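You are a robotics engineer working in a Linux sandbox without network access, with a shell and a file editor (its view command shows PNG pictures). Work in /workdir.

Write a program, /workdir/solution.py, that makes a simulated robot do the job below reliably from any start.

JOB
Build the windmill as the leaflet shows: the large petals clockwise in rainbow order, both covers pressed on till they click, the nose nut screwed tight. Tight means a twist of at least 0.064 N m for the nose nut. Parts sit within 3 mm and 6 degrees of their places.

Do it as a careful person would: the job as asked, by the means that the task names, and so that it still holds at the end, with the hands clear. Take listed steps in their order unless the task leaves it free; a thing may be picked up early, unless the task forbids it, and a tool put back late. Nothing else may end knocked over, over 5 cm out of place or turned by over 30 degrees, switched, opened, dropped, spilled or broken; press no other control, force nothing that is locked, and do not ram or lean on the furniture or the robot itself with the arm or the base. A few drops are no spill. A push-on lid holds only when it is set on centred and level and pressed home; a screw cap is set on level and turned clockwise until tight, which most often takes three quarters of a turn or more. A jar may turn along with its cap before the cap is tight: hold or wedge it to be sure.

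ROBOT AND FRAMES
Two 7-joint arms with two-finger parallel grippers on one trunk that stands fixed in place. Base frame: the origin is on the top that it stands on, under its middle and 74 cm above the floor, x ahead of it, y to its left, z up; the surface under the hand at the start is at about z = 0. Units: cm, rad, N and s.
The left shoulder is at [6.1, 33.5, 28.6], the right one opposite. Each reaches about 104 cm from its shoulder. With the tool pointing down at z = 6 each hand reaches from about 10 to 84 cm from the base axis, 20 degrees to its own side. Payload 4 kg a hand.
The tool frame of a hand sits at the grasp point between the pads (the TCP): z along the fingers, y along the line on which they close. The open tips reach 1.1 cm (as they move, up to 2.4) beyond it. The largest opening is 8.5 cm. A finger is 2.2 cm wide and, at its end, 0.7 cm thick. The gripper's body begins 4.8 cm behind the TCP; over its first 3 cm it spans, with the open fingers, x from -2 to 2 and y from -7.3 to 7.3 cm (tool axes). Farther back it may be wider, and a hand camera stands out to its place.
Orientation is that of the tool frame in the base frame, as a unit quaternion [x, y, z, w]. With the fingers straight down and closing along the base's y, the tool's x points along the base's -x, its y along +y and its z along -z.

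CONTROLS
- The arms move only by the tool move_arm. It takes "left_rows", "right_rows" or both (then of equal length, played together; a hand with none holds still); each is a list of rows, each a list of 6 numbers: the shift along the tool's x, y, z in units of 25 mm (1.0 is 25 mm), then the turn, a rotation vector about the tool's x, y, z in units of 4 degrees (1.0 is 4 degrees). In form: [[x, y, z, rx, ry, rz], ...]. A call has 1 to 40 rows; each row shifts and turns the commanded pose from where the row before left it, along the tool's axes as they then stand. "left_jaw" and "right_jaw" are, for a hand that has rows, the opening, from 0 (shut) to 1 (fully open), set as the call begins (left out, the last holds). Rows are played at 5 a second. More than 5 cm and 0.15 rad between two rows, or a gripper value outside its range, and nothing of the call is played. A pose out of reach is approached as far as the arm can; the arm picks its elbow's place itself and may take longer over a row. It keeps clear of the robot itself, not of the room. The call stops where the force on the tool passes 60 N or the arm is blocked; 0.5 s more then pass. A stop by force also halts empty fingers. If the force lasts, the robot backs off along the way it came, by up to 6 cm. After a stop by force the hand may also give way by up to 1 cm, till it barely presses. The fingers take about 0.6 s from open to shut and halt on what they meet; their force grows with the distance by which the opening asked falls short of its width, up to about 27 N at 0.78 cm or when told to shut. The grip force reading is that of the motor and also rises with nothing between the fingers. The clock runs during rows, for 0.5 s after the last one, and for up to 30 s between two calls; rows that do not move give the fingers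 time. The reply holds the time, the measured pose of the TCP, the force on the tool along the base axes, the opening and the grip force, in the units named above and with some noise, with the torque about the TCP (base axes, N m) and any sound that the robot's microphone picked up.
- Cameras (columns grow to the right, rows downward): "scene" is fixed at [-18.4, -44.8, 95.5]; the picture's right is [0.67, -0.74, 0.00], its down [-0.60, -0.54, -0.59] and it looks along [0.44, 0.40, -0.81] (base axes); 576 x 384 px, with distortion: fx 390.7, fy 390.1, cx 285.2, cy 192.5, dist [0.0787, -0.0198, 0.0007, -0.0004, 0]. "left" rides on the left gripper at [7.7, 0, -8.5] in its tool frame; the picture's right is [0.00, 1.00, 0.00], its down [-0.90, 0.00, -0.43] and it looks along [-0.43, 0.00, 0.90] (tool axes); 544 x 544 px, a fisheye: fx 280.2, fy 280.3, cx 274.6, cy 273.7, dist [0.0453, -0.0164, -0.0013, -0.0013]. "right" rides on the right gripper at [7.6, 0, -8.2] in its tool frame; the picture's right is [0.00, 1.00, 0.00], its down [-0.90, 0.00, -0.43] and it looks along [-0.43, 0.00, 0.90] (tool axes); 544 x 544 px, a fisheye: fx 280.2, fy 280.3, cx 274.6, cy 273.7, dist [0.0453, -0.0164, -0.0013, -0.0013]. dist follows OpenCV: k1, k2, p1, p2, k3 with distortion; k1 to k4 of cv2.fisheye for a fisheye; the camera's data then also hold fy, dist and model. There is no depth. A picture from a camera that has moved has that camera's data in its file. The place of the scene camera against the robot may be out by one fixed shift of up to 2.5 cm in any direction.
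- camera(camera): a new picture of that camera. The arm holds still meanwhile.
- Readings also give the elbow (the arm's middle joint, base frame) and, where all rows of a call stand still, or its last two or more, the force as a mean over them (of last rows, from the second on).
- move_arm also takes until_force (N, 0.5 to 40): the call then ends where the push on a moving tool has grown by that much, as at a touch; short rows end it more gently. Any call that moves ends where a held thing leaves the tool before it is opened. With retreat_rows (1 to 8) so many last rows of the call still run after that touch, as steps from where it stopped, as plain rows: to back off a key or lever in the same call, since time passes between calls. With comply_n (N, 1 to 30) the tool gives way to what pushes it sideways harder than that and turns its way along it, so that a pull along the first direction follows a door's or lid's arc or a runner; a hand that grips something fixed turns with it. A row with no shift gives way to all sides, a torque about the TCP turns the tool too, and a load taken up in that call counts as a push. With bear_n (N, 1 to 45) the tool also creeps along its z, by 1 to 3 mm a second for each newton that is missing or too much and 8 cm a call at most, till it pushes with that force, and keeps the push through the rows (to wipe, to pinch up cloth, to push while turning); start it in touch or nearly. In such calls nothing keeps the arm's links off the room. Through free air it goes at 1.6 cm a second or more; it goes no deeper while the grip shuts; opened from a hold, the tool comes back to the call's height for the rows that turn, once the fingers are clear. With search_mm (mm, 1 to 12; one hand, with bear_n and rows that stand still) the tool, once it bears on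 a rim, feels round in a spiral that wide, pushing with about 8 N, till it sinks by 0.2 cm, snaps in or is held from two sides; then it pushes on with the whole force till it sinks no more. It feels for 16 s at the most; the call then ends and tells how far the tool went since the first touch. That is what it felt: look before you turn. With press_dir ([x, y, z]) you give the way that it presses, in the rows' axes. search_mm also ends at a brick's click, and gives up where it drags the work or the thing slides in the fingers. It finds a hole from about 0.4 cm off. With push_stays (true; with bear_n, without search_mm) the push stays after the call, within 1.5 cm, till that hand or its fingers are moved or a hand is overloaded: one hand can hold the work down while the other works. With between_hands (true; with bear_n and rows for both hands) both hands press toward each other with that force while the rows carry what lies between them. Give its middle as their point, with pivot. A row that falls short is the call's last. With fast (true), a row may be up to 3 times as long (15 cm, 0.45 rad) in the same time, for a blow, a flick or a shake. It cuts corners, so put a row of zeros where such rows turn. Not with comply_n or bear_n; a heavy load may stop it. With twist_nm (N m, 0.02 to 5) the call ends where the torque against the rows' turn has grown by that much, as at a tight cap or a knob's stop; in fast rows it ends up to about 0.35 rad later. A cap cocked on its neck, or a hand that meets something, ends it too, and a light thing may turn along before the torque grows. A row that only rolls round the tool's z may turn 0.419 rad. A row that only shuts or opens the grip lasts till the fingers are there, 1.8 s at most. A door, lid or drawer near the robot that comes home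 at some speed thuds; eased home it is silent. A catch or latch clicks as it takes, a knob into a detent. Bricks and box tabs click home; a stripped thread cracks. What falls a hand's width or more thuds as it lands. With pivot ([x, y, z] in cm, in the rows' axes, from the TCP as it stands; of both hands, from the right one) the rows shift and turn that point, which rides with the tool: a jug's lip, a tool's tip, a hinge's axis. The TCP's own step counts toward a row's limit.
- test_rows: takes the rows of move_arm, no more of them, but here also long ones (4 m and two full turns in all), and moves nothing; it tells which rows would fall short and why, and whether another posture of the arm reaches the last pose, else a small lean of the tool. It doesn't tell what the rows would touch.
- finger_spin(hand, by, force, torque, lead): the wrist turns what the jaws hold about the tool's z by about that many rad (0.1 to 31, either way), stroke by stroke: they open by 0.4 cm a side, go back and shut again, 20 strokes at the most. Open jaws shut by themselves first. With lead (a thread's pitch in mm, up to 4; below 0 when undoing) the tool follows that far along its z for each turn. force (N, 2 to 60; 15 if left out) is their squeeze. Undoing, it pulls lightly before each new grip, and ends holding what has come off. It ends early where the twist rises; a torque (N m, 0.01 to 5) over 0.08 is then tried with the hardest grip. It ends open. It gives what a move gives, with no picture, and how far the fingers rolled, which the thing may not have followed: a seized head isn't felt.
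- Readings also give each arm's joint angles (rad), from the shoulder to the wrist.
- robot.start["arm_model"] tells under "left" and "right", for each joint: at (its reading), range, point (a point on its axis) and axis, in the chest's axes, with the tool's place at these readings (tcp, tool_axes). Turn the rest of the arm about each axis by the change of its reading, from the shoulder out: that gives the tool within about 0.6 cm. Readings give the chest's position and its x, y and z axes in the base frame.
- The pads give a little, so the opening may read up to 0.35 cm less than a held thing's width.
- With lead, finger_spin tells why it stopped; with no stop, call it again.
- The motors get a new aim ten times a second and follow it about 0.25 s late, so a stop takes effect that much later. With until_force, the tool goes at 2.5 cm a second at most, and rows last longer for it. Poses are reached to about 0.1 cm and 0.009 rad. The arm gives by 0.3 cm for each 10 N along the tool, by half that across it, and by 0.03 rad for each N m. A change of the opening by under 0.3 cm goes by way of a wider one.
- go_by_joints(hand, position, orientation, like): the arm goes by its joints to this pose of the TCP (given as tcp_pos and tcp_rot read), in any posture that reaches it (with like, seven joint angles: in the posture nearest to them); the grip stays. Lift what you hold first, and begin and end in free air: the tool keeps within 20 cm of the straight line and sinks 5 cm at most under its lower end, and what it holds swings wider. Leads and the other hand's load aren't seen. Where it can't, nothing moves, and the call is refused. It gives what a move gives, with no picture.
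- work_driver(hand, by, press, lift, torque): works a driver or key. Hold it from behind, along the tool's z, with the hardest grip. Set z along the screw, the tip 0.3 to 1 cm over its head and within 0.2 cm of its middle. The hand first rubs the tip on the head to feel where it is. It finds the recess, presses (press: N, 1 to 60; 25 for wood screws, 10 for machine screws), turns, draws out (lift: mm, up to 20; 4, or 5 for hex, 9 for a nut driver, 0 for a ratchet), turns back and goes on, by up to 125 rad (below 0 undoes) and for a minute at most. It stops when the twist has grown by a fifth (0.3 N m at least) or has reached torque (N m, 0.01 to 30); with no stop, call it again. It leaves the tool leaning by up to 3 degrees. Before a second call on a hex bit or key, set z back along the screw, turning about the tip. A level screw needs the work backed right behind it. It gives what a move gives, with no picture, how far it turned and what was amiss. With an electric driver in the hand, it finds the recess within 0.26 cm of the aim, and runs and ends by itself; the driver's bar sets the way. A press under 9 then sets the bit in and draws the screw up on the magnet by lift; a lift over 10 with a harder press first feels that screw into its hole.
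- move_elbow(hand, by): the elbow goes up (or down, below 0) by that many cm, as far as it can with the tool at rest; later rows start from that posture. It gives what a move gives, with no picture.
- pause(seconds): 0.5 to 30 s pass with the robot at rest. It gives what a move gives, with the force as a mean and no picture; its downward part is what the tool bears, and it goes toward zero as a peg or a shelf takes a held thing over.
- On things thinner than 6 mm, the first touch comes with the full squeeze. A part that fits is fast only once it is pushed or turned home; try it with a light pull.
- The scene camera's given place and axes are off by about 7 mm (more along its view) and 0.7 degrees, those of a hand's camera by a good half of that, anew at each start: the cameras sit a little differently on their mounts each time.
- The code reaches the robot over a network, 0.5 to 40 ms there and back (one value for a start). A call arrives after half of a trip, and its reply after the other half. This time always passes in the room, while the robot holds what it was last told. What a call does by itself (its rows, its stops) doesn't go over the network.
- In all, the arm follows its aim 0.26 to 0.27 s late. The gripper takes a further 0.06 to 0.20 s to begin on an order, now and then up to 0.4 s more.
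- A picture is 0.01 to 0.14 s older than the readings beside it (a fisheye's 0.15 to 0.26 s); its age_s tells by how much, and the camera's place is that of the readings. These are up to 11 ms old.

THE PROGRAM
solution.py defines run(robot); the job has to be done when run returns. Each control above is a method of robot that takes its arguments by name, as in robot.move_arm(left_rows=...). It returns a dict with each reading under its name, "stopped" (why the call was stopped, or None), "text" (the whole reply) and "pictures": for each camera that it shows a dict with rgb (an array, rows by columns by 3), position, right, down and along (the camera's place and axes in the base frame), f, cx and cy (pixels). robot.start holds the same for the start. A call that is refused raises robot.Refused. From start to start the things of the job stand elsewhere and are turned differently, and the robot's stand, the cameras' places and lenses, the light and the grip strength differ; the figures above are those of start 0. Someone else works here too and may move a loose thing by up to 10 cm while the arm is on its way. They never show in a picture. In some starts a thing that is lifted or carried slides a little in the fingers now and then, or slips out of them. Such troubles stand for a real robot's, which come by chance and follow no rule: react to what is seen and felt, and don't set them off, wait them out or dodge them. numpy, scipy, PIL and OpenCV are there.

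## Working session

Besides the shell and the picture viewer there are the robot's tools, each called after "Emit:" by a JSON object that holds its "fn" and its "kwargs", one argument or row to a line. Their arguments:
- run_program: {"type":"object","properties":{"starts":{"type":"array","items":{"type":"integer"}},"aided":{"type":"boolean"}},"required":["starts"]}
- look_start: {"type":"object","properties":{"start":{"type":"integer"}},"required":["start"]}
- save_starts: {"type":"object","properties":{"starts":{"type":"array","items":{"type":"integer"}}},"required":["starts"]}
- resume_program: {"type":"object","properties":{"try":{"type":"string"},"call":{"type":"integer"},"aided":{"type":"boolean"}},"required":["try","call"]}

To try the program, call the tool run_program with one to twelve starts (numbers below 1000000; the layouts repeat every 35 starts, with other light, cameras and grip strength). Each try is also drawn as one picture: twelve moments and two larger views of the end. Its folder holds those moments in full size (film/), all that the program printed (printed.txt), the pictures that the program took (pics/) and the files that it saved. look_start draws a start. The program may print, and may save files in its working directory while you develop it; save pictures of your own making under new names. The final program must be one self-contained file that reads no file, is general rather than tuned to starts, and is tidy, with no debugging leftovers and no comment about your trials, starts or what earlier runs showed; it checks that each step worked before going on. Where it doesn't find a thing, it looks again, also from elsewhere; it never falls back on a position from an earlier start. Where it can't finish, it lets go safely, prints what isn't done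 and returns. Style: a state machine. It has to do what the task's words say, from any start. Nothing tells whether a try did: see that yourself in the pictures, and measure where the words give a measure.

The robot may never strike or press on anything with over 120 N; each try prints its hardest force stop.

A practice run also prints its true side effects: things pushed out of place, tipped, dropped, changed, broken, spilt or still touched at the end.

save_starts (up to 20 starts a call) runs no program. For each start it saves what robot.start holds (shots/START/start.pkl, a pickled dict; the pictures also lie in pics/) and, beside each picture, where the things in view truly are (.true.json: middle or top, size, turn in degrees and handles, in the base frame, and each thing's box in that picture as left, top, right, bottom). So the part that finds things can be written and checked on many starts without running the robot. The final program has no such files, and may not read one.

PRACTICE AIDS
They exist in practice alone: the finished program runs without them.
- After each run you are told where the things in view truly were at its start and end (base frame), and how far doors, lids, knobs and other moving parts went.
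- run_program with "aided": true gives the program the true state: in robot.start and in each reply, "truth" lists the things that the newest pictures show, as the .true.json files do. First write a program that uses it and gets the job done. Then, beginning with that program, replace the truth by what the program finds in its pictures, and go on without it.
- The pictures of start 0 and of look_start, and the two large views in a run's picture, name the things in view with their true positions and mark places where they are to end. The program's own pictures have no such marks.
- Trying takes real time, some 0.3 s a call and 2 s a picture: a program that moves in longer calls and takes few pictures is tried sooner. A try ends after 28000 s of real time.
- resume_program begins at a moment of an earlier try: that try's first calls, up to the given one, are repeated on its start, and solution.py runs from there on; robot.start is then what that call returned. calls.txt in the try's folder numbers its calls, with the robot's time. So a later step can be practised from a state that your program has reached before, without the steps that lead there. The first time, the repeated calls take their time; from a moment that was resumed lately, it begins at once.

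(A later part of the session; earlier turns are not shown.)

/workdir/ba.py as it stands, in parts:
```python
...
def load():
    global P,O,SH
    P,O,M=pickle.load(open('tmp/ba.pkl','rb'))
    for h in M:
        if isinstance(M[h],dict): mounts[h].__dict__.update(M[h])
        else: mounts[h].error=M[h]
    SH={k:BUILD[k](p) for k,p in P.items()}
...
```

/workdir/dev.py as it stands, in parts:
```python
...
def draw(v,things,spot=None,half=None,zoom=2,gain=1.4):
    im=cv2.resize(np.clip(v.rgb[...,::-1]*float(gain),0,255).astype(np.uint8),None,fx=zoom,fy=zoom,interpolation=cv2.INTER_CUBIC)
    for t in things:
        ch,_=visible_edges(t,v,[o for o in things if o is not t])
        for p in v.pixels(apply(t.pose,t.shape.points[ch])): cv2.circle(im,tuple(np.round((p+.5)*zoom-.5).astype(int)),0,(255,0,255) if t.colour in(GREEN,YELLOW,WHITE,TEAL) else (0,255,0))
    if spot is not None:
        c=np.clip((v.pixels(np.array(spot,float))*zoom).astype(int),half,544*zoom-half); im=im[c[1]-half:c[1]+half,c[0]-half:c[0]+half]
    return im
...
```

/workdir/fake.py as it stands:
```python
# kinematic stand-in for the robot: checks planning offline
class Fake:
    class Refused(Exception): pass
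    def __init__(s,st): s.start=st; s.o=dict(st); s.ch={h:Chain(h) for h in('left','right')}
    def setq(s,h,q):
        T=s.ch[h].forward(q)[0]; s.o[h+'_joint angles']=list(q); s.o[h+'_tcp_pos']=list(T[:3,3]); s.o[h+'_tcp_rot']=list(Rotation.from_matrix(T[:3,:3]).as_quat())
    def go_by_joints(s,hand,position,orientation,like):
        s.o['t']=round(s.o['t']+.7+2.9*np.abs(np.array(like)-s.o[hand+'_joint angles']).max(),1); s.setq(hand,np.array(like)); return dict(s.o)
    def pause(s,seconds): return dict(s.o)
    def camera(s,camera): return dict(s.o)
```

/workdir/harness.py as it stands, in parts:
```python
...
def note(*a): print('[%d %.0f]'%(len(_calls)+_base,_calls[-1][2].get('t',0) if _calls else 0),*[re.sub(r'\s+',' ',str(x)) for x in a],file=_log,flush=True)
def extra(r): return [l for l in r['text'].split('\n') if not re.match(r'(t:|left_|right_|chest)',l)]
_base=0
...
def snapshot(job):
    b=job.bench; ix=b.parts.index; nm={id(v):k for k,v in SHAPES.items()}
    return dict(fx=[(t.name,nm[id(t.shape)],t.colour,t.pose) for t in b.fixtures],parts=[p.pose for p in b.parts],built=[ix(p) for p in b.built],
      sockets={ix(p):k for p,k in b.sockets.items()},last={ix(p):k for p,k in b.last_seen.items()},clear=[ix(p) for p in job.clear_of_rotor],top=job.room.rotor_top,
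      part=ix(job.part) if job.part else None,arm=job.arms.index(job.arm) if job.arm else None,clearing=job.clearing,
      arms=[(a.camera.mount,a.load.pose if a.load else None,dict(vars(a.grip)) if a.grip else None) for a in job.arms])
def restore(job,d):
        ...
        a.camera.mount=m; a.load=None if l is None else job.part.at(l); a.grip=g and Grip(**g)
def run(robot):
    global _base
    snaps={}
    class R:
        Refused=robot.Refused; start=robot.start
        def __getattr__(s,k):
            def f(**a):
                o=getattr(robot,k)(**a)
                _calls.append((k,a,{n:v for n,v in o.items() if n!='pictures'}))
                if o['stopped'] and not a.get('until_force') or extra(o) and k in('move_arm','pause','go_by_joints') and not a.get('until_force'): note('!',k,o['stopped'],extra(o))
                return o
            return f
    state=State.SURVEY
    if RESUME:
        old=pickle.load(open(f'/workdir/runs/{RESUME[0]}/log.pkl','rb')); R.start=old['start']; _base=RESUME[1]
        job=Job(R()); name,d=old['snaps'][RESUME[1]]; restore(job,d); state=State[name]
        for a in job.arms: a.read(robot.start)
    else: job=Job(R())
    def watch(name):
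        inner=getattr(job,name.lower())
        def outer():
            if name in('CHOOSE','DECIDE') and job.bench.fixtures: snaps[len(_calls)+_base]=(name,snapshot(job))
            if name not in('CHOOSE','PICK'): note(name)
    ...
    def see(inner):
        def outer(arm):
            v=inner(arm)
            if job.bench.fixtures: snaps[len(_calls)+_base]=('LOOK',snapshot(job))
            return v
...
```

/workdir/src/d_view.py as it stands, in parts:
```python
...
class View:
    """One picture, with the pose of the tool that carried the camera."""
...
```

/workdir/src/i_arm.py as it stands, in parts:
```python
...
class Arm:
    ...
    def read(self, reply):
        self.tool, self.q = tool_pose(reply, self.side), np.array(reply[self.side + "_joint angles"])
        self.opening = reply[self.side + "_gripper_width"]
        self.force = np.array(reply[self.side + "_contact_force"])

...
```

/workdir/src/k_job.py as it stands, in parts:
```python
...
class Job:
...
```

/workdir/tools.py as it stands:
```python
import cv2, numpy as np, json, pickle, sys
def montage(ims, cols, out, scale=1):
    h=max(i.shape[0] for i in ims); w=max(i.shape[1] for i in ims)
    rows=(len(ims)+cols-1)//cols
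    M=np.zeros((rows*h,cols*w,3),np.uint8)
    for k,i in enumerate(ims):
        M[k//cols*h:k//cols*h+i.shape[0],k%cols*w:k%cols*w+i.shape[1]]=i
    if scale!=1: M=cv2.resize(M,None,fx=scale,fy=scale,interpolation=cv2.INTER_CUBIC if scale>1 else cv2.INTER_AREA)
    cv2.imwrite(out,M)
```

```bash
cd /workdir && for s in 1 4 16; do echo == $s; cut -c1-260 runs/009_start$s/notes.txt; done
```

```text
== 1
[0 0] SURVEY
[1 4] ! go_by_joints None ['head pan, tilt: [-0.04, 1.108]']
[2 13] ! go_by_joints None ['head pan, tilt: [-0.04, 1.108]']
[3 20] ! go_by_joints None ['head pan, tilt: [-0.04, 1.108]']
[4 21] ! pause None ['head pan, tilt: [-0.04, 1.108]']
[6 24] ! go_by_joints None ['head pan, tilt: [-0.04, 1.108]']
[7 25] ! pause None ['head pan, tilt: [-0.04, 1.108]']
[9 29] ! go_by_joints None ['head pan, tilt: [-0.04, 1.108]']
[10 30] ! pause None ['head pan, tilt: [-0.04, 1.108]']
[12 32] ! go_by_joints None ['head pan, tilt: [-0.04, 1.108]']
[13 33] ! pause None ['head pan, tilt: [-0.04, 1.108]']
[15 39] ! go_by_joints None ['head pan, tilt: [-0.04, 1.108]']
[16 40] ! pause None ['head pan, tilt: [-0.04, 1.108]']
[18 43] ! go_by_joints None ['head pan, tilt: [-0.04, 1.108]']
[19 45] ! go_by_joints None ['head pan, tilt: [-0.04, 1.108]']
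[20 48] ! go_by_joints None ['head pan, tilt: [-0.04, 1.108]']
[21 49] ! pause None ['head pan, tilt: [-0.04, 1.108]']
[23 52] ! go_by_joints None ['head pan, tilt: [-0.04, 1.108]']
[24 53] ! pause None ['head pan, tilt: [-0.04, 1.108]']
[26 56] ! go_by_joints None ['head pan, tilt: [-0.04, 1.108]']
[27 57] ! pause None ['head pan, tilt: [-0.04, 1.108]']
[29 60] ! go_by_joints None ['head pan, tilt: [-0.04, 1.108]']
[30 61] ! pause None ['head pan, tilt: [-0.04, 1.108]']
[32 67] ! go_by_joints None ['head pan, tilt: [-0.04, 1.108]']
[33 68] ! pause None ['head pan, tilt: [-0.04, 1.108]']
[34 0] CHOOSE collar  right cost 3.8 w 1.8 dir [ 0.41 -0. 0.91]
[35 99] ! move_arm None ["right joints allow a turn about the tool's z of: [5.411, -3.142]", 'head pan, tilt: [-0.04, 1.108]']
[36 100] ! go_by_joints None ['head pan, tilt: [-0.04, 1.108]']
[37 105] ! go_by_joints None ['head pan, tilt: [-0.04, 1.108]']
[38 106] ! pause None ['head pan, tilt: [-0.04, 1.108]']
[41 109] ! pause None ['head pan, tilt: [-0.04, 1.108]']
[42 0] pick 0.62 [-0.017 0.047 0. -0. -0. 0.121]
[42 0] TROUBLE something is no longer where it was
[42 0] RECOVER
[43 111] ! move_arm None ["right joints allow a turn about the tool's z of: [5.934, -2.094]", 'head pan, tilt: [-0.04, 1.108]']
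[43 111] SEARCH
[44 113] ! go_by_joints None ['head pan, tilt: [-0.04, 1.108]']
[45 116] ! go_by_joints None ['head pan, tilt: [-0.04, 1.108]']
[46 119] ! go_by_joints None ['head pan, tilt: [-0.04, 1.108]']
[47 123] ! go_by_joints None ['head pan, tilt: [-0.04, 1.108]']
[48 124] ! pause None ['head pan, tilt: [-0.04, 1.108]']
[50 130] ! go_by_joints None ['head pan, tilt: [-0.04, 1.108]']
[51 130] ! pause None ['head pan, tilt: [-0.04, 1.108]']
[52 0] CHOOSE collar  right cost 3.7 w 1.8 dir [ 0.41 -0. 0.91]
[53 145] ! go_by_joints None ['head pan, tilt: [-0.04, 1.108]']
[54 148] ! go_by_joints None ['head pan, tilt: [-0.04, 1.108]']
[55 150] ! go_by_joints None ['head pan, tilt: [-0.04, 1.108]']
[56 152] ! go_by_joints None ['head pan, tilt: [-0.04, 1.108]']
[57 153] ! pause None ['head pan, tilt: [-0.04, 1.108]']
[60 157] ! pause None ['head pan, tilt: [-0.04, 1.108]']
[61 0] pick 0.70 [ 0.015 0.015 0. -0. -0. 0.057]
[61 0] TROUBLE something is no longer where it was
[61 0] RECOVER
[61 0] stop
[61 0] real 187 cpu 48
== 4
[0 0] SURVEY
[34 0] CHOOSE collar  right cost 3.9 w 1.8 dir [ 0.41 -0. 0.91]
[35 99] ! move_arm None ["right joints allow a turn about the tool's z of: [4.538, -2.269]"]
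[42 0] pick 0.70 [-0.048 0.054 -0. -0. 0. -0.169]
[43 113] ! move_arm None ["right joints allow a turn about the tool's z of: [2.618, -4.887]"]
[45 115] at [ 0.016 -0.036 -0.015 0.002 -0.004 0.001]
[46 117] ! move_arm None ["right joints allow a turn about the tool's z of: [2.618, -4.887]"]
[46 117] shut 1.76 of 1.8 [ 0.2 0.5 -0.6]
[47 119] ! move_arm None ["right joints allow a turn about the tool's z of: [2.618, -4.712]"]
[47 119] DECIDE
[49 0] hold [0.41 0.48] [-0.028 -0.007 -0.005 0. -0.007 0. ] [ 0.002 -0.027 -0.012 0.002 -0.05 0.002]
[49 0] FIT
[54 0] hold [0.71 0.73] [-0.012 -0.012 0.004 0. -0.002 0. ] [-0.037 -0.025 0.036 0.003 -0.003 0.001]
[55 128] ! move_arm None ["right joints allow a turn about the tool's z of: [2.443, -4.887]"]
[56 129] ! move_arm None ["right joints allow a turn about the tool's z of: [2.443, -4.887]"]
[57 131] down None [-0.037 0.105 11.211 -0. -0.003 -0.002] [ 0.7 0. -0.8]
[58 137] down stopped in row 23 (right hand): the force on the tool changed by as much as was asked; the commanded pose now lies on the row's line, as far along as the tool got [ 0.018 -0.016 0.007 0.001 0.004 -0.001] [ 0.2 -0.2 0.8]
[59 138] ! move_arm None ["right joints allow a turn about the tool's z of: [2.618, -5.061]"]
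[60 140] ! move_arm None ["right joints allow a turn about the tool's z of: [2.269, -5.061]"]
[62 0] seated 0.79 [ 0.083 0.031 -0.133 0.008 0.018 0.001]
[62 0] CHOOSE large hub  left cost 2.2 w 2.2 dir [ 0.54 -0. 0.84]
[66 150] ! move_arm None ["left joints allow a turn about the tool's z of: [2.618, -4.189]"]
[73 0] pick 0.83 [-0.17 -0.051 0. -0. -0. 0.001]
[74 163] ! move_arm None ["left joints allow a turn about the tool's z of: [1.571, -6.283]"]
[76 165] at [ 0.024 0.012 0.038 0. -0.002 -0. ]
[77 166] ! move_arm None ["left joints allow a turn about the tool's z of: [1.571, -6.283]"]
[77 166] shut 2.1 of 2.2 [ 0.4 -1. -0.3]
[78 168] ! move_arm None ["left joints allow a turn about the tool's z of: [1.571, -6.283]"]
[78 168] DECIDE
[80 0] hold [0.79 0.81] [ 0.025 0.084 -0.011 0.002 -0.009 -0.001] [ 0.03 0.106 -0.009 0.009 -0.011 0.003]
[80 0] FIT
[85 0] hold [0.84 0.84] [ 0.003 0.02 0.011 0.004 -0.004 0.004] [ 0.001 0.03 0.012 0.007 -0.003 0.006]
[86 181] ! move_arm None ["left joints allow a turn about the tool's z of: [0.698, -6.109]"]
[87 182] ! move_arm None ["left joints allow a turn about the tool's z of: [0.698, -6.109]"]
[88 184] down stopped in row 8 (left hand): the force on the tool changed by as much as was asked; the commanded pose now lies on the row's line, as far along as the tool got [ 0.017 0.153 10.295 0.003 -0.001 -0.001] [-0.7 -1. 0.9]
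[90 0] TROUBLE it did not go down into its seat
[90 0] RECOVER
[91 187] ! move_arm None ["left joints allow a turn about the tool's z of: [0.698, -6.109]"]
[91 187] DECIDE
[93 0] hold [0.83 0.83] [ 0.003 0.002 -0.002 0.002 0. 0.005] [ 0.003 0.006 -0.002 0.003 0. 0.006]
[93 0] FIT
[97 0] hold [0.83 0.83] [ 0.006 0.001 0.003 -0. -0.001 0.001] [ 0.006 0.001 0.002 -0. -0.001 0.001]
[98 194] ! move_arm None ["left joints allow a turn about the tool's z of: [2.443, -6.283]"]
[99 195] ! move_arm None ["left joints allow a turn about the tool's z of: [2.443, -6.283]"]
[100 197] down None [-0.003 -0.129 9.642 -0.001 -0.001 0.006] [ 0. -0.5 0.5]
[101 202] down None [-0.112 0.02 0.073 -0.002 -0.001 -0.005] [0.8 0.6 1.9]
[102 203] ! move_arm None ["left joints allow a turn about the tool's z of: [2.269, -6.283]"]
[103 205] ! move_arm None ["left joints allow a turn about the tool's z of: [2.269, -6.283]"]
[105 0] seated 0.78 [-0.092 0.004 0.051 0.001 -0.005 0. ]
[105 0] CHOOSE orange petal clearing left cost 4.1 w 1.13 dir [ 0.21 -0. 0.98]
[106 210] ! move_arm None ["left joints allow a turn about the tool's z of: [2.269, -6.283]"]
[112 0] pick 0.90 [ 0.023 -0.075 0.106 0.004 0.005 -0.012]
[113 222] ! move_arm None ["left joints allow a turn about the tool's z of: [4.189, -5.411]"]
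[115 224] at [ 0.022 0.023 -0.109 0. 0. -0.002]
[116 226] ! move_arm None ["left joints allow a turn about the tool's z of: [4.189, -5.411]"]
[116 226] shut 1.25 of 1.13 [0. 0.8 0.6]
[117 228] ! move_arm None ["left joints allow a turn about the tool's z of: [4.538, -5.411]"]
[117 228] DECIDE
[119 0] hold [0.88 0.91] [ 0.058 0.064 0.064 -0.002 -0.007 0.032] [ 0.058 0.079 0.089 -0.004 -0.004 0.03 ]
[119 0] REST
[123 0] hold [0.9 0.91] [ 0.002 0.004 0.029 0. 0.002 -0.004] [ 0.001 0.027 0.043 -0.002 0.003 -0.008]
[124 236] ! move_arm None ["left joints allow a turn about the tool's z of: [2.793, -6.283]"]
[125 238] rest [ 0.062 -0.027 0.016 0.003 -0.001 -0. ] [0.7 0.3 0.1]
[126 239] ! move_arm None ["left joints allow a turn about the tool's z of: [2.793, -6.283]"]
[127 241] ! move_arm None ["left joints allow a turn about the tool's z of: [2.793, -6.283]"]
[129 0] CHOOSE purple petal clearing left cost 4.7 w 1.13 dir [-0. -0. 1.]
[130 250] ! move_arm None ["left joints allow a turn about the tool's z of: [2.793, -6.283]"]
[138 0] pick 0.93 [ 0.036 -0.085 -0.141 -0.01 -0.01 -0.004]
[139 264] ! move_arm None ["left joints allow a turn about the tool's z of: [2.443, -2.967]"]
[141 267] at [ 0.011 -0.043 0.017 0.001 0. 0.004]
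[142 268] ! move_arm None ["left joints allow a turn about the tool's z of: [2.443, -2.967]"]
[142 268] shut 1.33 of 1.13 [-0.1 0.9 3.1]
[143 270] ! move_arm None ["left joints allow a turn about the tool's z of: [2.443, -3.316]"]
[143 270] DECIDE
[145 0] hold [0.36 0.86] [-0.008 -0.009 0.049 0.005 -0.006 -0.007] [ 0.075 0.084 0.006 0.084 -0.035 0.022]
[145 0] REST
[149 0] hold [0.83 0.87] [ 0.011 0.013 0.028 0.002 -0. -0.001] [ 0.01 0.078 0.036 0.005 0.003 -0.011]
[150 280] ! move_arm None ["left joints allow a turn about the tool's z of: [0.349, -6.283]"]
[151 282] rest [-0.127 -0.017 -0.023 -0.002 -0.002 -0. ] [1.5 0.3 1.5]
[152 283] ! move_arm None ["left joints allow a turn about the tool's z of: [0.349, -6.283]"]
[153 285] ! move_arm None ["left joints allow a turn about the tool's z of: [0.524, -6.283]"]
[156 287] ! move_arm None ["left joints allow a turn about the tool's z of: [0.349, -6.283]"]
[156 287] CHOOSE red petal  left cost 6.2 w 1.56 dir [-0. -0.59 0.81]
[157 294] ! move_arm None ["left joints allow a turn about the tool's z of: [0.349, -6.283]"]
[164 0] pick 0.91 [-0.087 0.044 -0.097 -0.005 -0.009 -0.014]
[165 303] ! move_arm None ["left joints allow a turn about the tool's z of: [1.222, -6.283]"]
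[167 305] at [-0.041 -0.005 -0.034 0.006 0.001 -0.001]
[168 307] ! move_arm None ["left joints allow a turn about the tool's z of: [1.222, -6.283]"]
[168 307] shut 1.59 of 1.56 [-0.7 -0.2 0.3]
[169 309] ! move_arm None ["left joints allow a turn about the tool's z of: [1.222, -6.283]"]
[169 309] DECIDE
[171 0] hold [0.89 0.93] [-0.002 0.059 0.018 -0.002 0. -0.001] [-0.019 0.09 0.045 0.006 0.006 0.002]
[171 0] FIT
[176 0] hold [0.92 0.93] [-0.006 0.017 0.016 0.002 0.005 0.003] [-0.042 0.032 0.068 0.011 0.009 0.009]
[176 0] hub [-0.074 -0.004 -0.077 -0. -0.001 -0.001]
[177 325] ! move_arm None ["left joints allow a turn about the tool's z of: [3.142, -5.411]"]
[178 326] ! move_arm None ["left joints allow a turn about the tool's z of: [3.142, -5.411]"]
[179 328] down None [-0.018 0.027 -0.005 0.001 0.005 0.001] [ 0.6 -0.6 -0.1]
[180 330] ! move_arm None ["left joints allow a turn about the tool's z of: [3.142, -5.411]"]
[181 332] ! move_arm None ["left joints allow a turn about the tool's z of: [3.142, -5.236]"]
[183 0] seated 0.91 [ 0.036 -0.02 -0.118 -0.011 0.056 -0.014]
[183 0] CHOOSE orange petal  left cost 3.4 w 1.13 dir [-0. -0. 1.]
[190 0] pick 0.92 [ 0.022 -0.006 0.017 -0.007 -0.006 -0.001]
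[191 346] ! move_arm None ["left joints allow a turn about the tool's z of: [2.618, -6.283]"]
[193 348] at [-0. -0.014 0.051 -0. 0.009 -0.002]
[194 350] ! move_arm None ["left joints allow a turn about the tool's z of: [2.618, -6.283]"]
[194 350] shut 1.3 of 1.13 [ 0. -1.5 3. ]
[195 352] ! move_arm None ["left joints allow a turn about the tool's z of: [2.618, -6.283]"]
[195 352] DECIDE
[197 0] hold [0.38 0.87] [ 0.012 0.01 0.065 -0. -0.005 0.002] [ 0.054 0.103 0.089 0.069 -0.035 0.032]
[197 0] FIT
[202 0] hold [0.74 0.93] [ 0.091 0.015 -0.016 -0.009 -0.035 0. ] [ 0.122 0.029 -0.021 -0.042 -0.061 -0.013]
[202 0] hub [-0.002 -0.06 -0.04 0.001 0.001 -0.002]
[203 365] ! move_arm None ["left joints allow a turn about the tool's z of: [3.491, -5.061]"]
[204 366] ! move_arm None ["left joints allow a turn about the tool's z of: [3.491, -5.061]"]
[205 368] down None [ 0.047 -0.146 -0.014 -0.002 0.003 0.003] [ 0.1 -0.4 0.6]
[206 370] ! move_arm None ["left joints allow a turn about the tool's z of: [3.491, -5.061]"]
[207 371] ! move_arm None ["left joints allow a turn about the tool's z of: [3.665, -5.236]"]
[209 0] seated 0.94 [ 0.135 0.001 -0.005 -0.016 0.074 -0.01 ]
[210 374] ! move_arm None ["left joints allow a turn about the tool's z of: [2.269, -5.236]"]
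[210 374] CHOOSE yellow petal  left cost 5.0 w 1.13 dir [-0. -0. 1.]
[211 380] ! move_arm None ["left joints allow a turn about the tool's z of: [2.269, -5.236]"]
[217 0] pick 0.92 [ 0.064 -0.116 -0.077 0.003 0.002 -0.001]
[218 388] ! move_arm None ["left joints allow a turn about the tool's z of: [3.142, -4.712]"]
[220 390] at [-0.071 -0.08 -0.004 -0.005 0. 0.002]
[221 392] ! move_arm None ["left joints allow a turn about the tool's z of: [3.142, -4.712]"]
[221 392] shut 1.3 of 1.13 [-2. 1.4 1.8]
[222 393] ! move_arm None ["left joints allow a turn about the tool's z of: [3.142, -4.712]"]
[222 393] DECIDE
[224 0] hold [0.61 0.92] [ 0.036 0.046 0.071 0.001 -0.026 0.02 ] [ 0.004 0.109 0.087 0.047 -0.003 0.025]
[224 0] FIT
[228 0] hold [0.89 0.91] [-0.004 0.015 0.007 0.002 -0.001 0.001] [-0.005 0.047 -0.001 0.007 0.001 -0.003]
[228 0] hub [-0.06 -0.004 -0.02 0.001 -0. -0.007]
[229 405] ! move_arm None ["left joints allow a turn about the tool's z of: [2.793, -6.109]"]
[230 406] ! move_arm None ["left joints allow a turn about the tool's z of: [2.793, -6.283]"]
[231 408] down None [-0.079 -0.152 -0.031 0.001 0.001 -0.001] [-1.6 -2.7 4. ]
[232 410] ! move_arm None ["left joints allow a turn about the tool's z of: [2.618, -6.109]"]
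[233 412] ! move_arm None ["left joints allow a turn about the tool's z of: [2.793, -6.283]"]
[235 0] seated 0.90 [ 0.021 0.046 -0.034 -0.019 0.063 -0.012]
[236 414] ! move_arm None ["left joints allow a turn about the tool's z of: [1.396, -6.283]"]
[236 414] CHOOSE green petal  right cost 3.6 w 1.13 dir [-0. -0. 1.]
[239 421] ! move_arm None ["right joints allow a turn about the tool's z of: [1.571, -5.236]"]
[246 0] pick 0.83 [ 0.014 -0.148 0.325 -0.005 0.027 0. ]
[247 432] ! move_arm None ["right joints allow a turn about the tool's z of: [2.967, -4.014]"]
[249 434] at [ 0.063 -0.002 -0.083 0.004 -0.001 0.005]
[250 436] ! move_arm None ["right joints allow a turn about the tool's z of: [2.967, -4.014]"]
[250 436] shut 1.25 of 1.13 [-0.6 0.4 -1.4]
[251 438] ! move_arm None ["right joints allow a turn about the tool's z of: [2.967, -4.014]"]
[251 438] DECIDE
[253 0] hold [0.83 0.87] [-0.04 0.001 -0.014 -0. -0.001 0. ] [-0.181 -0.003 0.343 -0.006 -0.023 0.004]
[253 0] FIT
[257 0] hold [0.43 0.51] [ 0. -0.01 0.002 0.002 -0. -0. ] [ 0.012 -0.011 0.103 0.004 -0.027 -0.002]
[257 0] hub [ 0.103 0.058 -0. 0.002 0.002 0.002]
[258 449] ! move_arm None ["right joints allow a turn about the tool's z of: [2.269, -5.236]"]
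[259 450] ! move_arm None ["right joints allow a turn about the tool's z of: [2.269, -5.236]"]
[260 452] down None [-0.107 -0.069 0.039 -0.002 0.003 0. ] [ 0. -0.3 2.3]
[261 454] ! move_arm None ["right joints allow a turn about the tool's z of: [2.269, -5.236]"]
[262 456] ! move_arm None ["right joints allow a turn about the tool's z of: [2.269, -5.061]"]
[264 0] seated 0.87 [ 0.042 -0.131 -0.058 -0.027 0.011 -0.024]
[264 0] CHOOSE blue petal  left cost 4.3 w 1.13 dir [-0. -0. 1.]
[268 466] ! move_arm None ["left joints allow a turn about the tool's z of: [1.571, -5.236]"]
[275 0] pick 0.84 [-0.091 0.111 0.086 -0.026 -0.026 -0.01 ]
[276 481] ! move_arm None ["left joints allow a turn about the tool's z of: [4.189, -1.92]"]
[278 484] at [ 0.09 0.068 0.032 0.004 -0.001 -0.008]
[279 485] ! move_arm None ["left joints allow a turn about the tool's z of: [4.189, -1.92]"]
[279 485] shut 1.19 of 1.13 [ 0.4 -0.1 3.2]
[280 487] ! move_arm None ["left joints allow a turn about the tool's z of: [4.014, -2.618]"]
[280 487] DECIDE
[282 0] hold [0.31 0.98] [ 0.005 -0. 0.001 -0. 0.012 0. ] [-0.26 0.052 0.383 -0.045 0.058 0.001]
[282 0] REST
[285 0] hold [0.95 0.98] [ 0.004 0.001 0.004 -0. -0.002 -0. ] [ 0.007 0.002 0.001 -0.001 -0.004 -0.005]
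[286 494] ! move_arm None ["left joints allow a turn about the tool's z of: [4.189, -2.094]"]
[287 495] rest [-0.1 0.045 -0.01 0. -0.002 -0.004] [-0.1 0.4 0.1]
[288 497] ! move_arm None ["left joints allow a turn about the tool's z of: [4.189, -2.094]"]
[289 498] ! move_arm None ["left joints allow a turn about the tool's z of: [4.189, -2.094]"]
[292 503] ! move_arm None ["left joints allow a turn about the tool's z of: [3.84, -2.618]"]
[292 503] CHOOSE blue petal  left cost 4.1 w 1.13 dir [-0. -0. 1.]
[293 505] ! move_arm None ["left joints allow a turn about the tool's z of: [3.84, -2.618]"]
[300 0] pick 0.80 [-0.259 0.235 0.125 -0.022 -0.026 -0.012]
[301 514] ! move_arm None ["left joints allow a turn about the tool's z of: [4.189, -2.094]"]
[303 516] at [ 0.012 0.065 -0.079 -0.002 -0.003 -0.001]
[304 518] ! move_arm None ["left joints allow a turn about the tool's z of: [4.189, -2.094]"]
[304 518] shut 1.3 of 1.13 [-0.5 0.4 0.7]
[305 519] ! move_arm None ["left joints allow a turn about the tool's z of: [4.014, -2.443]"]
[305 519] DECIDE
[307 0] hold [0.65 0.86] [ 0.049 0.021 0.029 -0.004 0.016 0.001] [-0.175 0.024 0.35 -0.006 0.064 0.005]
[307 0] FIT
[312 0] hold [0. 0.] [-0. -0. -0. -0. 0. 0.] [-0. -0. -0. -0. 0. 0.]
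[312 0] TROUBLE it is no longer in the fingers
[312 0] RECOVER
[312 0] stop
[312 0] real 612 cpu 72
== 16
[0 0] SURVEY
[36 0] CHOOSE collar  right cost 3.7 w 1.8 dir [ 0.41 -0. 0.91]
[37 111] ! move_arm None ["right joints allow a turn about the tool's z of: [4.538, -2.269]"]
[44 0] pick 0.78 [ 0.03 0.005 -0. -0. 0. -0.022]
[45 121] ! move_arm None ["right joints allow a turn about the tool's z of: [5.411, -2.443]"]
[47 123] at [-0.026 -0.001 -0.045 0. 0.001 0.001]
[48 124] ! move_arm None ["right joints allow a turn about the tool's z of: [5.411, -2.443]"]
[48 124] shut 1.7 of 1.8 [-0.8 -0.4 0.2]
[49 126] ! move_arm None ["right joints allow a turn about the tool's z of: [5.411, -2.443]"]
[49 126] DECIDE
[51 0] hold [0.43 0.51] [-0.011 0.003 0.004 -0. -0.007 -0. ] [ 0.051 0.007 -0.044 -0.009 -0.048 -0.004]
[51 0] FIT
[56 0] hold [0.77 0.77] [ 0. -0.003 0.001 0. -0. 0. ] [ 0.001 -0.006 0.003 0.001 -0.003 0.001]
[57 137] ! move_arm None ["right joints allow a turn about the tool's z of: [5.411, -1.571]"]
[58 138] ! move_arm None ["right joints allow a turn about the tool's z of: [5.411, -1.571]"]
[59 140] down None [ 0.006 0.021 11.064 0.002 -0.003 -0.001] [-1.2 0.8 0.1]
[60 145] down None [-0.037 -0.083 0.047 -0.001 0.004 0.007] [0.3 1.7 1.5]
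[61 146] ! move_arm None ["right joints allow a turn about the tool's z of: [5.585, -1.571]"]
[62 148] ! move_arm None ["right joints allow a turn about the tool's z of: [5.585, -1.396]"]
[64 0] seated 0.95 [-0.043 -0.041 -0.132 -0.008 -0.016 -0.006]
[64 0] CHOOSE large hub  left cost 1.6 w 2.2 dir [ 0.41 -0. 0.91]
[67 157] ! move_arm None ["left joints allow a turn about the tool's z of: [2.618, -4.189]"]
[74 0] pick 0.79 [ 0.015 0.014 0. -0. -0. -0.003]
[75 169] ! move_arm None ["left joints allow a turn about the tool's z of: [2.094, -6.283]"]
[77 171] at [-0.037 -0.036 -0.01 0.001 0. -0.001]
[78 172] ! move_arm None ["left joints allow a turn about the tool's z of: [2.094, -6.283]"]
[78 172] shut 2.09 of 2.2 [0.2 0.3 0.3]
[79 174] ! move_arm None ["left joints allow a turn about the tool's z of: [2.269, -6.283]"]
[79 174] DECIDE
[81 0] hold [0.72 0.72] [-0.051 0.022 -0.092 0.001 -0.006 -0.007] [-0.05 0.027 -0.097 0.003 -0.005 -0.007]
[81 0] FIT
[86 0] hold [0.77 0.77] [-0.013 -0.004 -0.01 0.004 0.007 -0.003] [-0.015 -0.003 -0.01 0.004 0.008 -0.003]
[87 187] ! move_arm None ["left joints allow a turn about the tool's z of: [0.873, -6.109]"]
[88 188] ! move_arm None ["left joints allow a turn about the tool's z of: [0.873, -6.109]"]
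[89 190] down None [ 0.037 0.037 9.724 0.003 -0.001 0. ] [-0.8 -0.2 -0.8]
[90 195] down stopped in row 20 (left hand): the force on the tool changed by as much as was asked; the commanded pose now lies on the row's line, as far along as the tool got [ 0.043 0.091 0.064 0.003 -0.001 0. ] [0.4 0.2 0.4]
[91 196] ! move_arm None ["left joints allow a turn about the tool's z of: [2.443, -6.283]"]
[92 198] ! move_arm None ["left joints allow a turn about the tool's z of: [2.618, -6.283]"]
[94 0] seated 0.81 [ 0.014 0.039 0.16 0. -0.007 0. ]
[94 0] CHOOSE yellow petal clearing left cost 3.4 w 1.13 dir [-0. -0. 1.]
[95 204] ! move_arm None ["left joints allow a turn about the tool's z of: [2.618, -6.283]"]
[102 0] pick 0.91 [-0.018 0.001 0.052 -0.004 -0.005 -0.003]
[103 214] ! move_arm None ["left joints allow a turn about the tool's z of: [2.618, -5.76]"]
[104 215] at [ 0.013 0.001 -0.01 -0.003 -0.003 0.002]
[105 217] ! move_arm None ["left joints allow a turn about the tool's z of: [2.618, -5.76]"]
[105 217] shut 1.28 of 1.13 [ 0.1 -0.7 -0.4]
[106 219] ! move_arm None ["left joints allow a turn about the tool's z of: [2.618, -5.934]"]
[106 219] DECIDE
[108 0] hold [0.78 0.89] [ 0.036 0.021 0.059 0.007 -0.028 0.012] [ 0.042 0.043 0.004 0.036 -0.024 0.017]
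[108 0] REST
[112 0] hold [0.88 0.89] [ 0.001 0.009 0.001 0.001 -0.001 0.001] [ 0.002 0.032 -0.005 0.005 0. -0.002]
[113 228] ! move_arm None ["left joints allow a turn about the tool's z of: [3.491, -3.84]"]
[114 230] rest [-0.091 -0.002 0.074 -0. 0.004 -0.001] [ 0.7 -0.1 0.4]
[115 231] ! move_arm None ["left joints allow a turn about the tool's z of: [3.491, -3.84]"]
[116 233] ! move_arm None ["left joints allow a turn about the tool's z of: [3.316, -3.665]"]
[118 0] CHOOSE blue petal clearing left cost 3.6 w 1.13 dir [-0. -0. 1.]
[119 238] ! move_arm None ["left joints allow a turn about the tool's z of: [3.316, -3.665]"]
[126 0] pick 0.89 [-0.009 -0.041 0.038 -0.005 -0.003 0.003]
[127 249] ! move_arm None ["left joints allow a turn about the tool's z of: [1.92, -6.109]"]
[129 251] at [ 0.106 -0.032 0.043 0.003 -0.003 -0.001]
[130 252] ! move_arm None ["left joints allow a turn about the tool's z of: [1.92, -6.109]"]
[130 252] shut 1.33 of 1.13 [-0.3 -1.2 1.6]
[131 254] ! move_arm None ["left joints allow a turn about the tool's z of: [1.92, -6.109]"]
[131 254] DECIDE
[133 0] hold [0.46 0.89] [ 0.01 0.025 0.065 -0.005 0.024 0.016] [0.022 0.043 0.085 0.046 0.011 0.043]
[133 0] REST
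[137 0] hold [0.88 0.89] [ 0.003 0.006 0.03 0. -0.001 -0. ] [ 0.001 0.025 0.044 -0. 0.001 -0.004]
[138 262] ! move_arm None ["left joints allow a turn about the tool's z of: [0.698, -6.283]"]
[139 264] rest [ 0.028 -0.02 0.041 -0.002 -0.002 0.001] [ 0.1 -0.3 1.8]
[140 265] ! move_arm None ["left joints allow a turn about the tool's z of: [0.698, -6.283]"]
[141 267] ! move_arm None ["left joints allow a turn about the tool's z of: [0.698, -6.283]"]
[143 0] CHOOSE large cover clearing left cost 3.6 w 2.36 dir [ 0.41 -0. 0.91]
[144 273] ! move_arm None ["left joints allow a turn about the tool's z of: [0.698, -6.283]"]
[151 0] pick 0.93 [ 0.023 -0. -0. -0. 0. -0.03 ]
[152 283] ! move_arm None ["left joints allow a turn about the tool's z of: [1.745, -6.283]"]
[154 285] at [-0.015 0.05 -0.096 -0.001 -0. 0.001]
[155 287] ! move_arm None ["left joints allow a turn about the tool's z of: [1.745, -6.283]"]
[155 287] shut 2.39 of 2.36 [-0.6 0.5 0.1]
[156 288] ! move_arm None ["left joints allow a turn about the tool's z of: [1.745, -6.283]"]
[156 288] DECIDE
[158 0] hold [0.88 0.88] [ 0.005 0.008 -0.03 -0.001 0.014 -0. ] [ 0. 0.006 -0.041 -0.006 0.019 0.006]
[158 0] REST
[162 0] hold [0.77 0.77] [-0.014 0.001 0.014 -0.001 0.004 -0.001] [-0.017 -0.005 0.021 -0.003 0.004 -0.002]
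[163 297] ! move_arm None ["left joints allow a turn about the tool's z of: [1.745, -6.283]"]
[164 299] rest [-0.085 -0.012 -0.007 0.001 0.004 0.003] [-0.6 0.2 0.2]
[165 300] ! move_arm None ["left joints allow a turn about the tool's z of: [1.745, -6.283]"]
[166 302] ! move_arm None ["left joints allow a turn about the tool's z of: [1.571, -6.283]"]
[168 0] CHOOSE red petal  left cost 5.2 w 1.13 dir [ 0.21 -0. 0.98]
[169 310] ! move_arm None ["left joints allow a turn about the tool's z of: [1.571, -6.283]"]
[175 0] pick 0.76 [-0.08 -0.01 0.54 0.001 -0.034 -0.015]
[176 319] ! move_arm None ["left joints allow a turn about the tool's z of: [2.618, -6.283]"]
[178 321] at [-0.03 0.031 -0.061 -0.005 -0.002 0.001]
[179 322] ! move_arm None ["left joints allow a turn about the tool's z of: [2.443, -6.283]"]
[179 322] shut 1.19 of 1.13 [ 0.4 0.9 -0.2]
[180 324] ! move_arm None ["left joints allow a turn about the tool's z of: [2.793, -6.283]"]
[180 324] DECIDE
[182 0] hold [0.73 0.76] [ 0.062 -0.004 0.046 0.001 0.003 -0. ] [ 0.001 -0.002 0.142 0.003 0.005 -0.003]
[182 0] FIT
[186 0] hold [0.36 0.38] [ 0.013 0.004 0.017 -0.001 0.001 0. ] [-0.078 0.009 0.126 -0.007 0.003 0.001]
[186 0] hub [ 0.023 0.052 0.069 -0.001 0. -0.001]
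[187 333] ! move_arm None ["left joints allow a turn about the tool's z of: [2.443, -6.283]"]
[188 334] ! move_arm None ["left joints allow a turn about the tool's z of: [2.443, -6.283]"]
[189 336] down stopped in row 9 (left hand): the force on the tool changed by as much as was asked; the commanded pose now lies on the row's line, as far along as the tool got [-0.048 0.082 0.384 0.008 0.003 -0.003] [-0.5 -0.2 1.3]
[191 0] TROUBLE it did not go down into its seat
[191 0] RECOVER
[192 340] ! move_arm None ["left joints allow a turn about the tool's z of: [0.873, -6.283]"]
[192 340] DECIDE
[194 0] hold [0.72 0.78] [-0.021 -0.006 -0.006 0.002 -0.001 -0. ] [-0.169 -0.002 0.176 0.005 0.012 -0.002]
[194 0] FIT
[198 0] hold [0.18 0.22] [ 0.06 -0. 0.055 0. 0.003 -0. ] [ 0.076 -0. 0.071 -0. 0.017 0. ]
[198 0] TROUBLE it is no longer in the fingers
[198 0] RECOVER
[198 0] stop
[198 0] real 385 cpu 60
```

View /workdir/runs/009_start4/film.png

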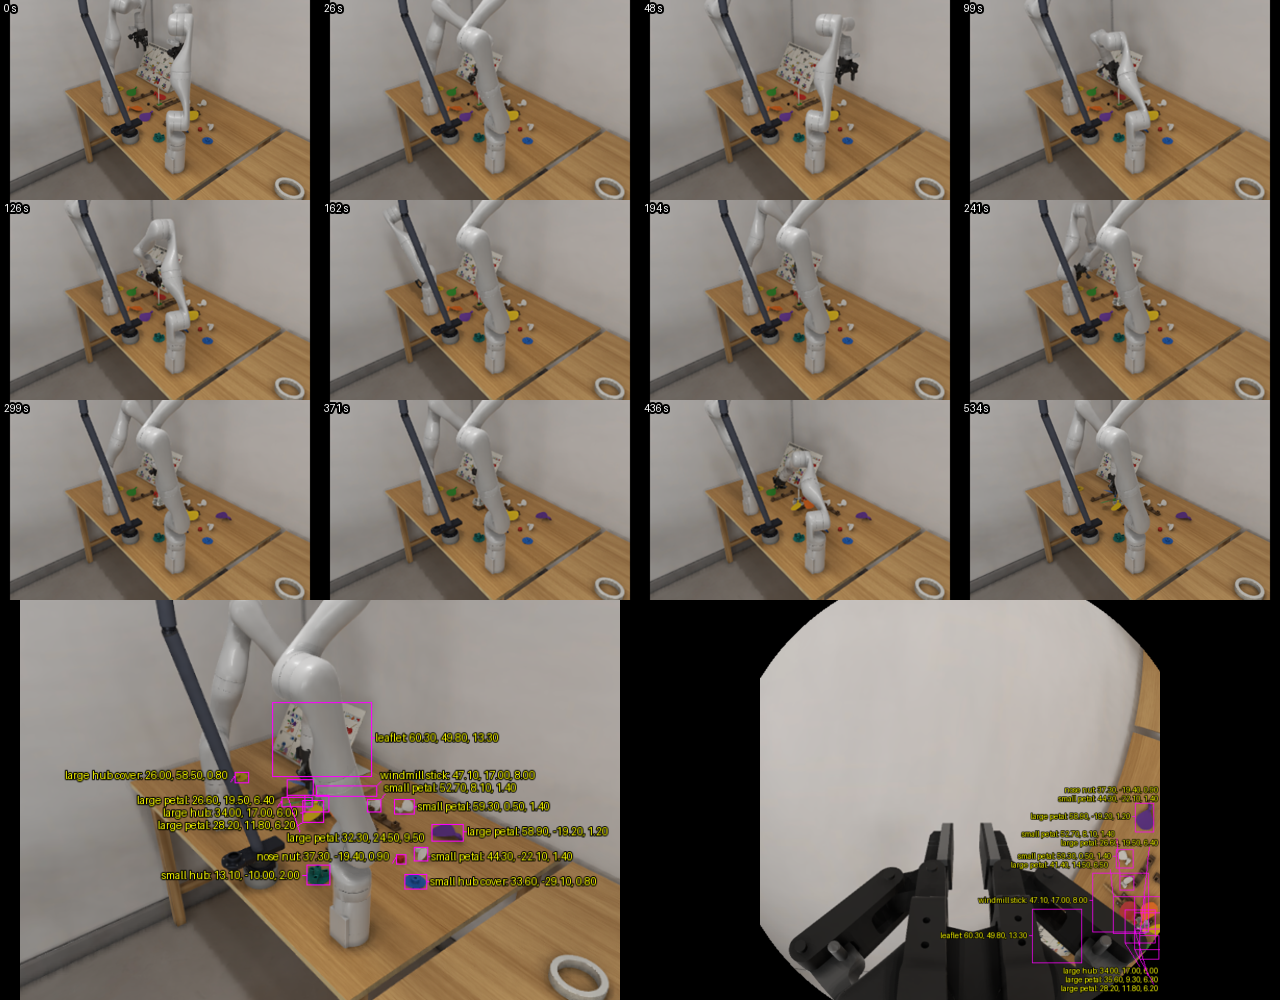

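```bash
cd /workdir && python3 - <<'E'
s=open('harness.py').read()
s=s.replace("""if not re.match(r'(t:|left_|right_|chest)',l)]""","""if not re.match(r'(t:|left_|right_|chest|head pan|left joints allow|right joints allow)',l)]""")
s=s.replace("""def note(*a): print('[%d %.0f]'%(len(_calls)+_base,_calls[-1][2].get('t',0) if _calls else 0),*[re.sub(r'\\s+',' ',str(x)) for x in a],file=_log,flush=True)""",
"""def note(*a): print('[%d %.0f]'%(len(_calls)+_base,next((c[2]['t'] for c in _calls[::-1] if 't' in c[2]),0)),*[re.sub(r'\\s+',' ',re.sub(r'stopped in row (\\d+).*as far along as the tool got',r'STOP\\1',str(x))) for x in a],file=_log,flush=True)""")
s=s.replace("snaps[len(_calls)+_base]=('LOOK',snapshot(job))","snaps[-len(_calls)-_base]=('LOOK',snapshot(job))")
open('harness.py','w').write(s)
E
cat >> dev.py <<'E'

# ---- replay of a harness run ----
import re as _re
_h=open('/workdir/harness.py').read()
exec(_h[_h.index('SHAPES='):_h.index('def run(robot)')])
class Replay:
    def __init__(s,run):
        s.dir=f'/workdir/runs/{run}'; s.log=pickle.load(open(s.dir+'/log.pkl','rb')); s.base=s.log['base']
        class R: start=s.log['start']; Refused=Exception
        s.job=Job(R()); s.bench=s.job.bench
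        s.shots=[k+1+s.base for k,c in enumerate(s.log['calls']) if c[0]=='camera']
        s.files=sorted(glob.glob(s.dir+'/pics/*.png'))
    def call(s,n): return s.log['calls'][n-1-s.base]
    def at(s,n,look=True):
        sn=s.log['snaps']; k=-n if look and -n in sn else max(k for k in sn if 0<k<=n)
        restore(s.job,sn[k][1])
        r=next(c[2] for c in s.log['calls'][:n-s.base][::-1] if 't' in c[2])
        for a in s.job.arms: a.read(r)
        return s.job
    def view(s,n):
        name,args,_=s.call(n); side=args['camera']
        f=[x for x in s.files if x.endswith(f'/{n:03d}_{side}.png')][0]
        pic=json.load(open(f[:-4]+'.json')); pic['rgb']=cv2.imread(f)[...,::-1]
        arm=s.job.arms[side=='right']
        return View({**s.call(n-1)[2],'pictures':{side:pic}},arm.camera)
    def arm(s,n): return s.job.arms[s.call(n)[1]['camera']=='right']
def crop(v,things,spot,half=200,zoom=3,gain=1.3): return draw(v,things,spot,half,zoom,gain)
def save(ims,name='tmp/v.png',cols=4):
    h=max(i.shape[0] for i in ims); w=max(i.shape[1] for i in ims); ims=[cv2.copyMakeBorder(i,0,h-i.shape[0],0,w-i.shape[1],0) for i in ims]
    cols=min(cols,len(ims)); ims+=[np.zeros_like(ims[0])]*(-len(ims)%cols)
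    cv2.imwrite(name,np.vstack([np.hstack(ims[i:i+cols]) for i in range(0,len(ims),cols)]))
E
ls runs/009_start4/pics | sed -n 1,14p; cat runs/009_start4/pics/$(ls runs/009_start4/pics | grep json | tail -1); head -12 runs/009_start4/calls.txt
```

```text
000_left.json
000_left.png
000_right.json
000_right.png
000_scene.json
000_scene.png
005_left.json
005_left.png
008_left.json
008_left.png
012_left.json
012_left.png
016_left.json
016_left.png
{"position": [35.07, 11.6, 19.75], "right": [-0.9732, -0.2296, -0.0106], "down": [-0.2048, 0.8451, 0.4937], "along": [-0.1044, 0.4827, -0.8695], "f": 280.2, "cx": 274.6, "cy": 273.7, "fy": 280.3, "dist": [0.0453, -0.0164, -0.0013, -0.0013], "model": "fisheye", "age_s": 0.171}1 3.9 s go_by_joints
2 6.6 s go_by_joints
3 7.6 s pause
4 7.7 s camera
5 10.4 s go_by_joints
6 11.5 s pause
7 11.5 s camera
8 15.0 s go_by_joints
9 16.1 s pause
10 16.1 s camera
11 19.2 s go_by_joints
12 20.2 s pause
```

```bash
cd /workdir && python3 - <<'E'
exec(open('dev.py').read())
r=Replay('009_start4')
print(len(r.shots),len(r.files)); print(r.shots); print([f.split('/')[-1][:-4] for f in r.files])
E
```

```text
62 65
[4, 7, 10, 13, 16, 22, 25, 28, 31, 34, 39, 42, 49, 54, 62, 70, 73, 80, 85, 90, 93, 97, 105, 109, 112, 119, 123, 129, 135, 138, 145, 149, 155, 161, 164, 171, 176, 183, 187, 190, 197, 202, 209, 214, 217, 224, 228, 235, 243, 246, 253, 257, 264, 272, 275, 282, 285, 291, 297, 300, 307, 312]
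['000_left', '000_right', '000_scene', '005_left', '008_left', '012_left', '016_left', '020_left', '029_right', '033_right', '036_right', '040_right', '044_right', '051_right', '054_right', '063_right', '069_right', '078_right', '088_left', '092_left', '099_left', '105_left', '111_left', '114_left', '118_left', '128_left', '133_left', '136_left', '144_left', '148_left', '155_left', '162_left', '165_left', '173_left', '177_left', '184_left', '191_left', '194_left', '201_left', '207_left', '215_left', '219_left', '222_left', '230_left', '235_left', '243_left', '248_left', '251_left', '259_left', '263_left', '271_left', '279_right', '282_right', '290_right', '294_right', '301_right', '310_left', '313_left', '321_left', '324_left', '330_left', '336_left', '340_left', '347_left', '352_left']
```

```bash
cd /workdir && python3 - <<'E'
s=open('dev.py').read()
s=s.replace("s.files=sorted(glob.glob(s.dir+'/pics/*.png'))","s.files=sorted(glob.glob(s.dir+'/pics/*.png'),key=lambda f:int(f.split('/')[-1].split('_')[0])); s.files=s.files[len(s.files)-len(s.shots):]")
s=s.replace("f=[x for x in s.files if x.endswith(f'/{n:03d}_{side}.png')][0]","f=s.files[s.shots.index(n)]; assert side in f")
s=s.replace("k=-n if look and -n in sn else max(k for k in sn if 0<k<=n)","k=-n if look and -n in sn else max(k for k in sn if 0<k<=n)")
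open('dev.py','w').write(s)
E
cat > tmp/a.py <<'E'
exec(open('dev.py').read())
r=Replay('009_start4')
ims=[]
for n in (197,202,253,257,282,307,312,264):
    j=r.at(n); v=r.view(n); a=r.arm(n)
    th=[a.carried] if a.load else []
    ims.append(draw(v,th+j.bench.built,None,None,1,1.2)[:480,32:512])
save(ims)
E
python3 tmp/a.py
```

```text
(no output)
```

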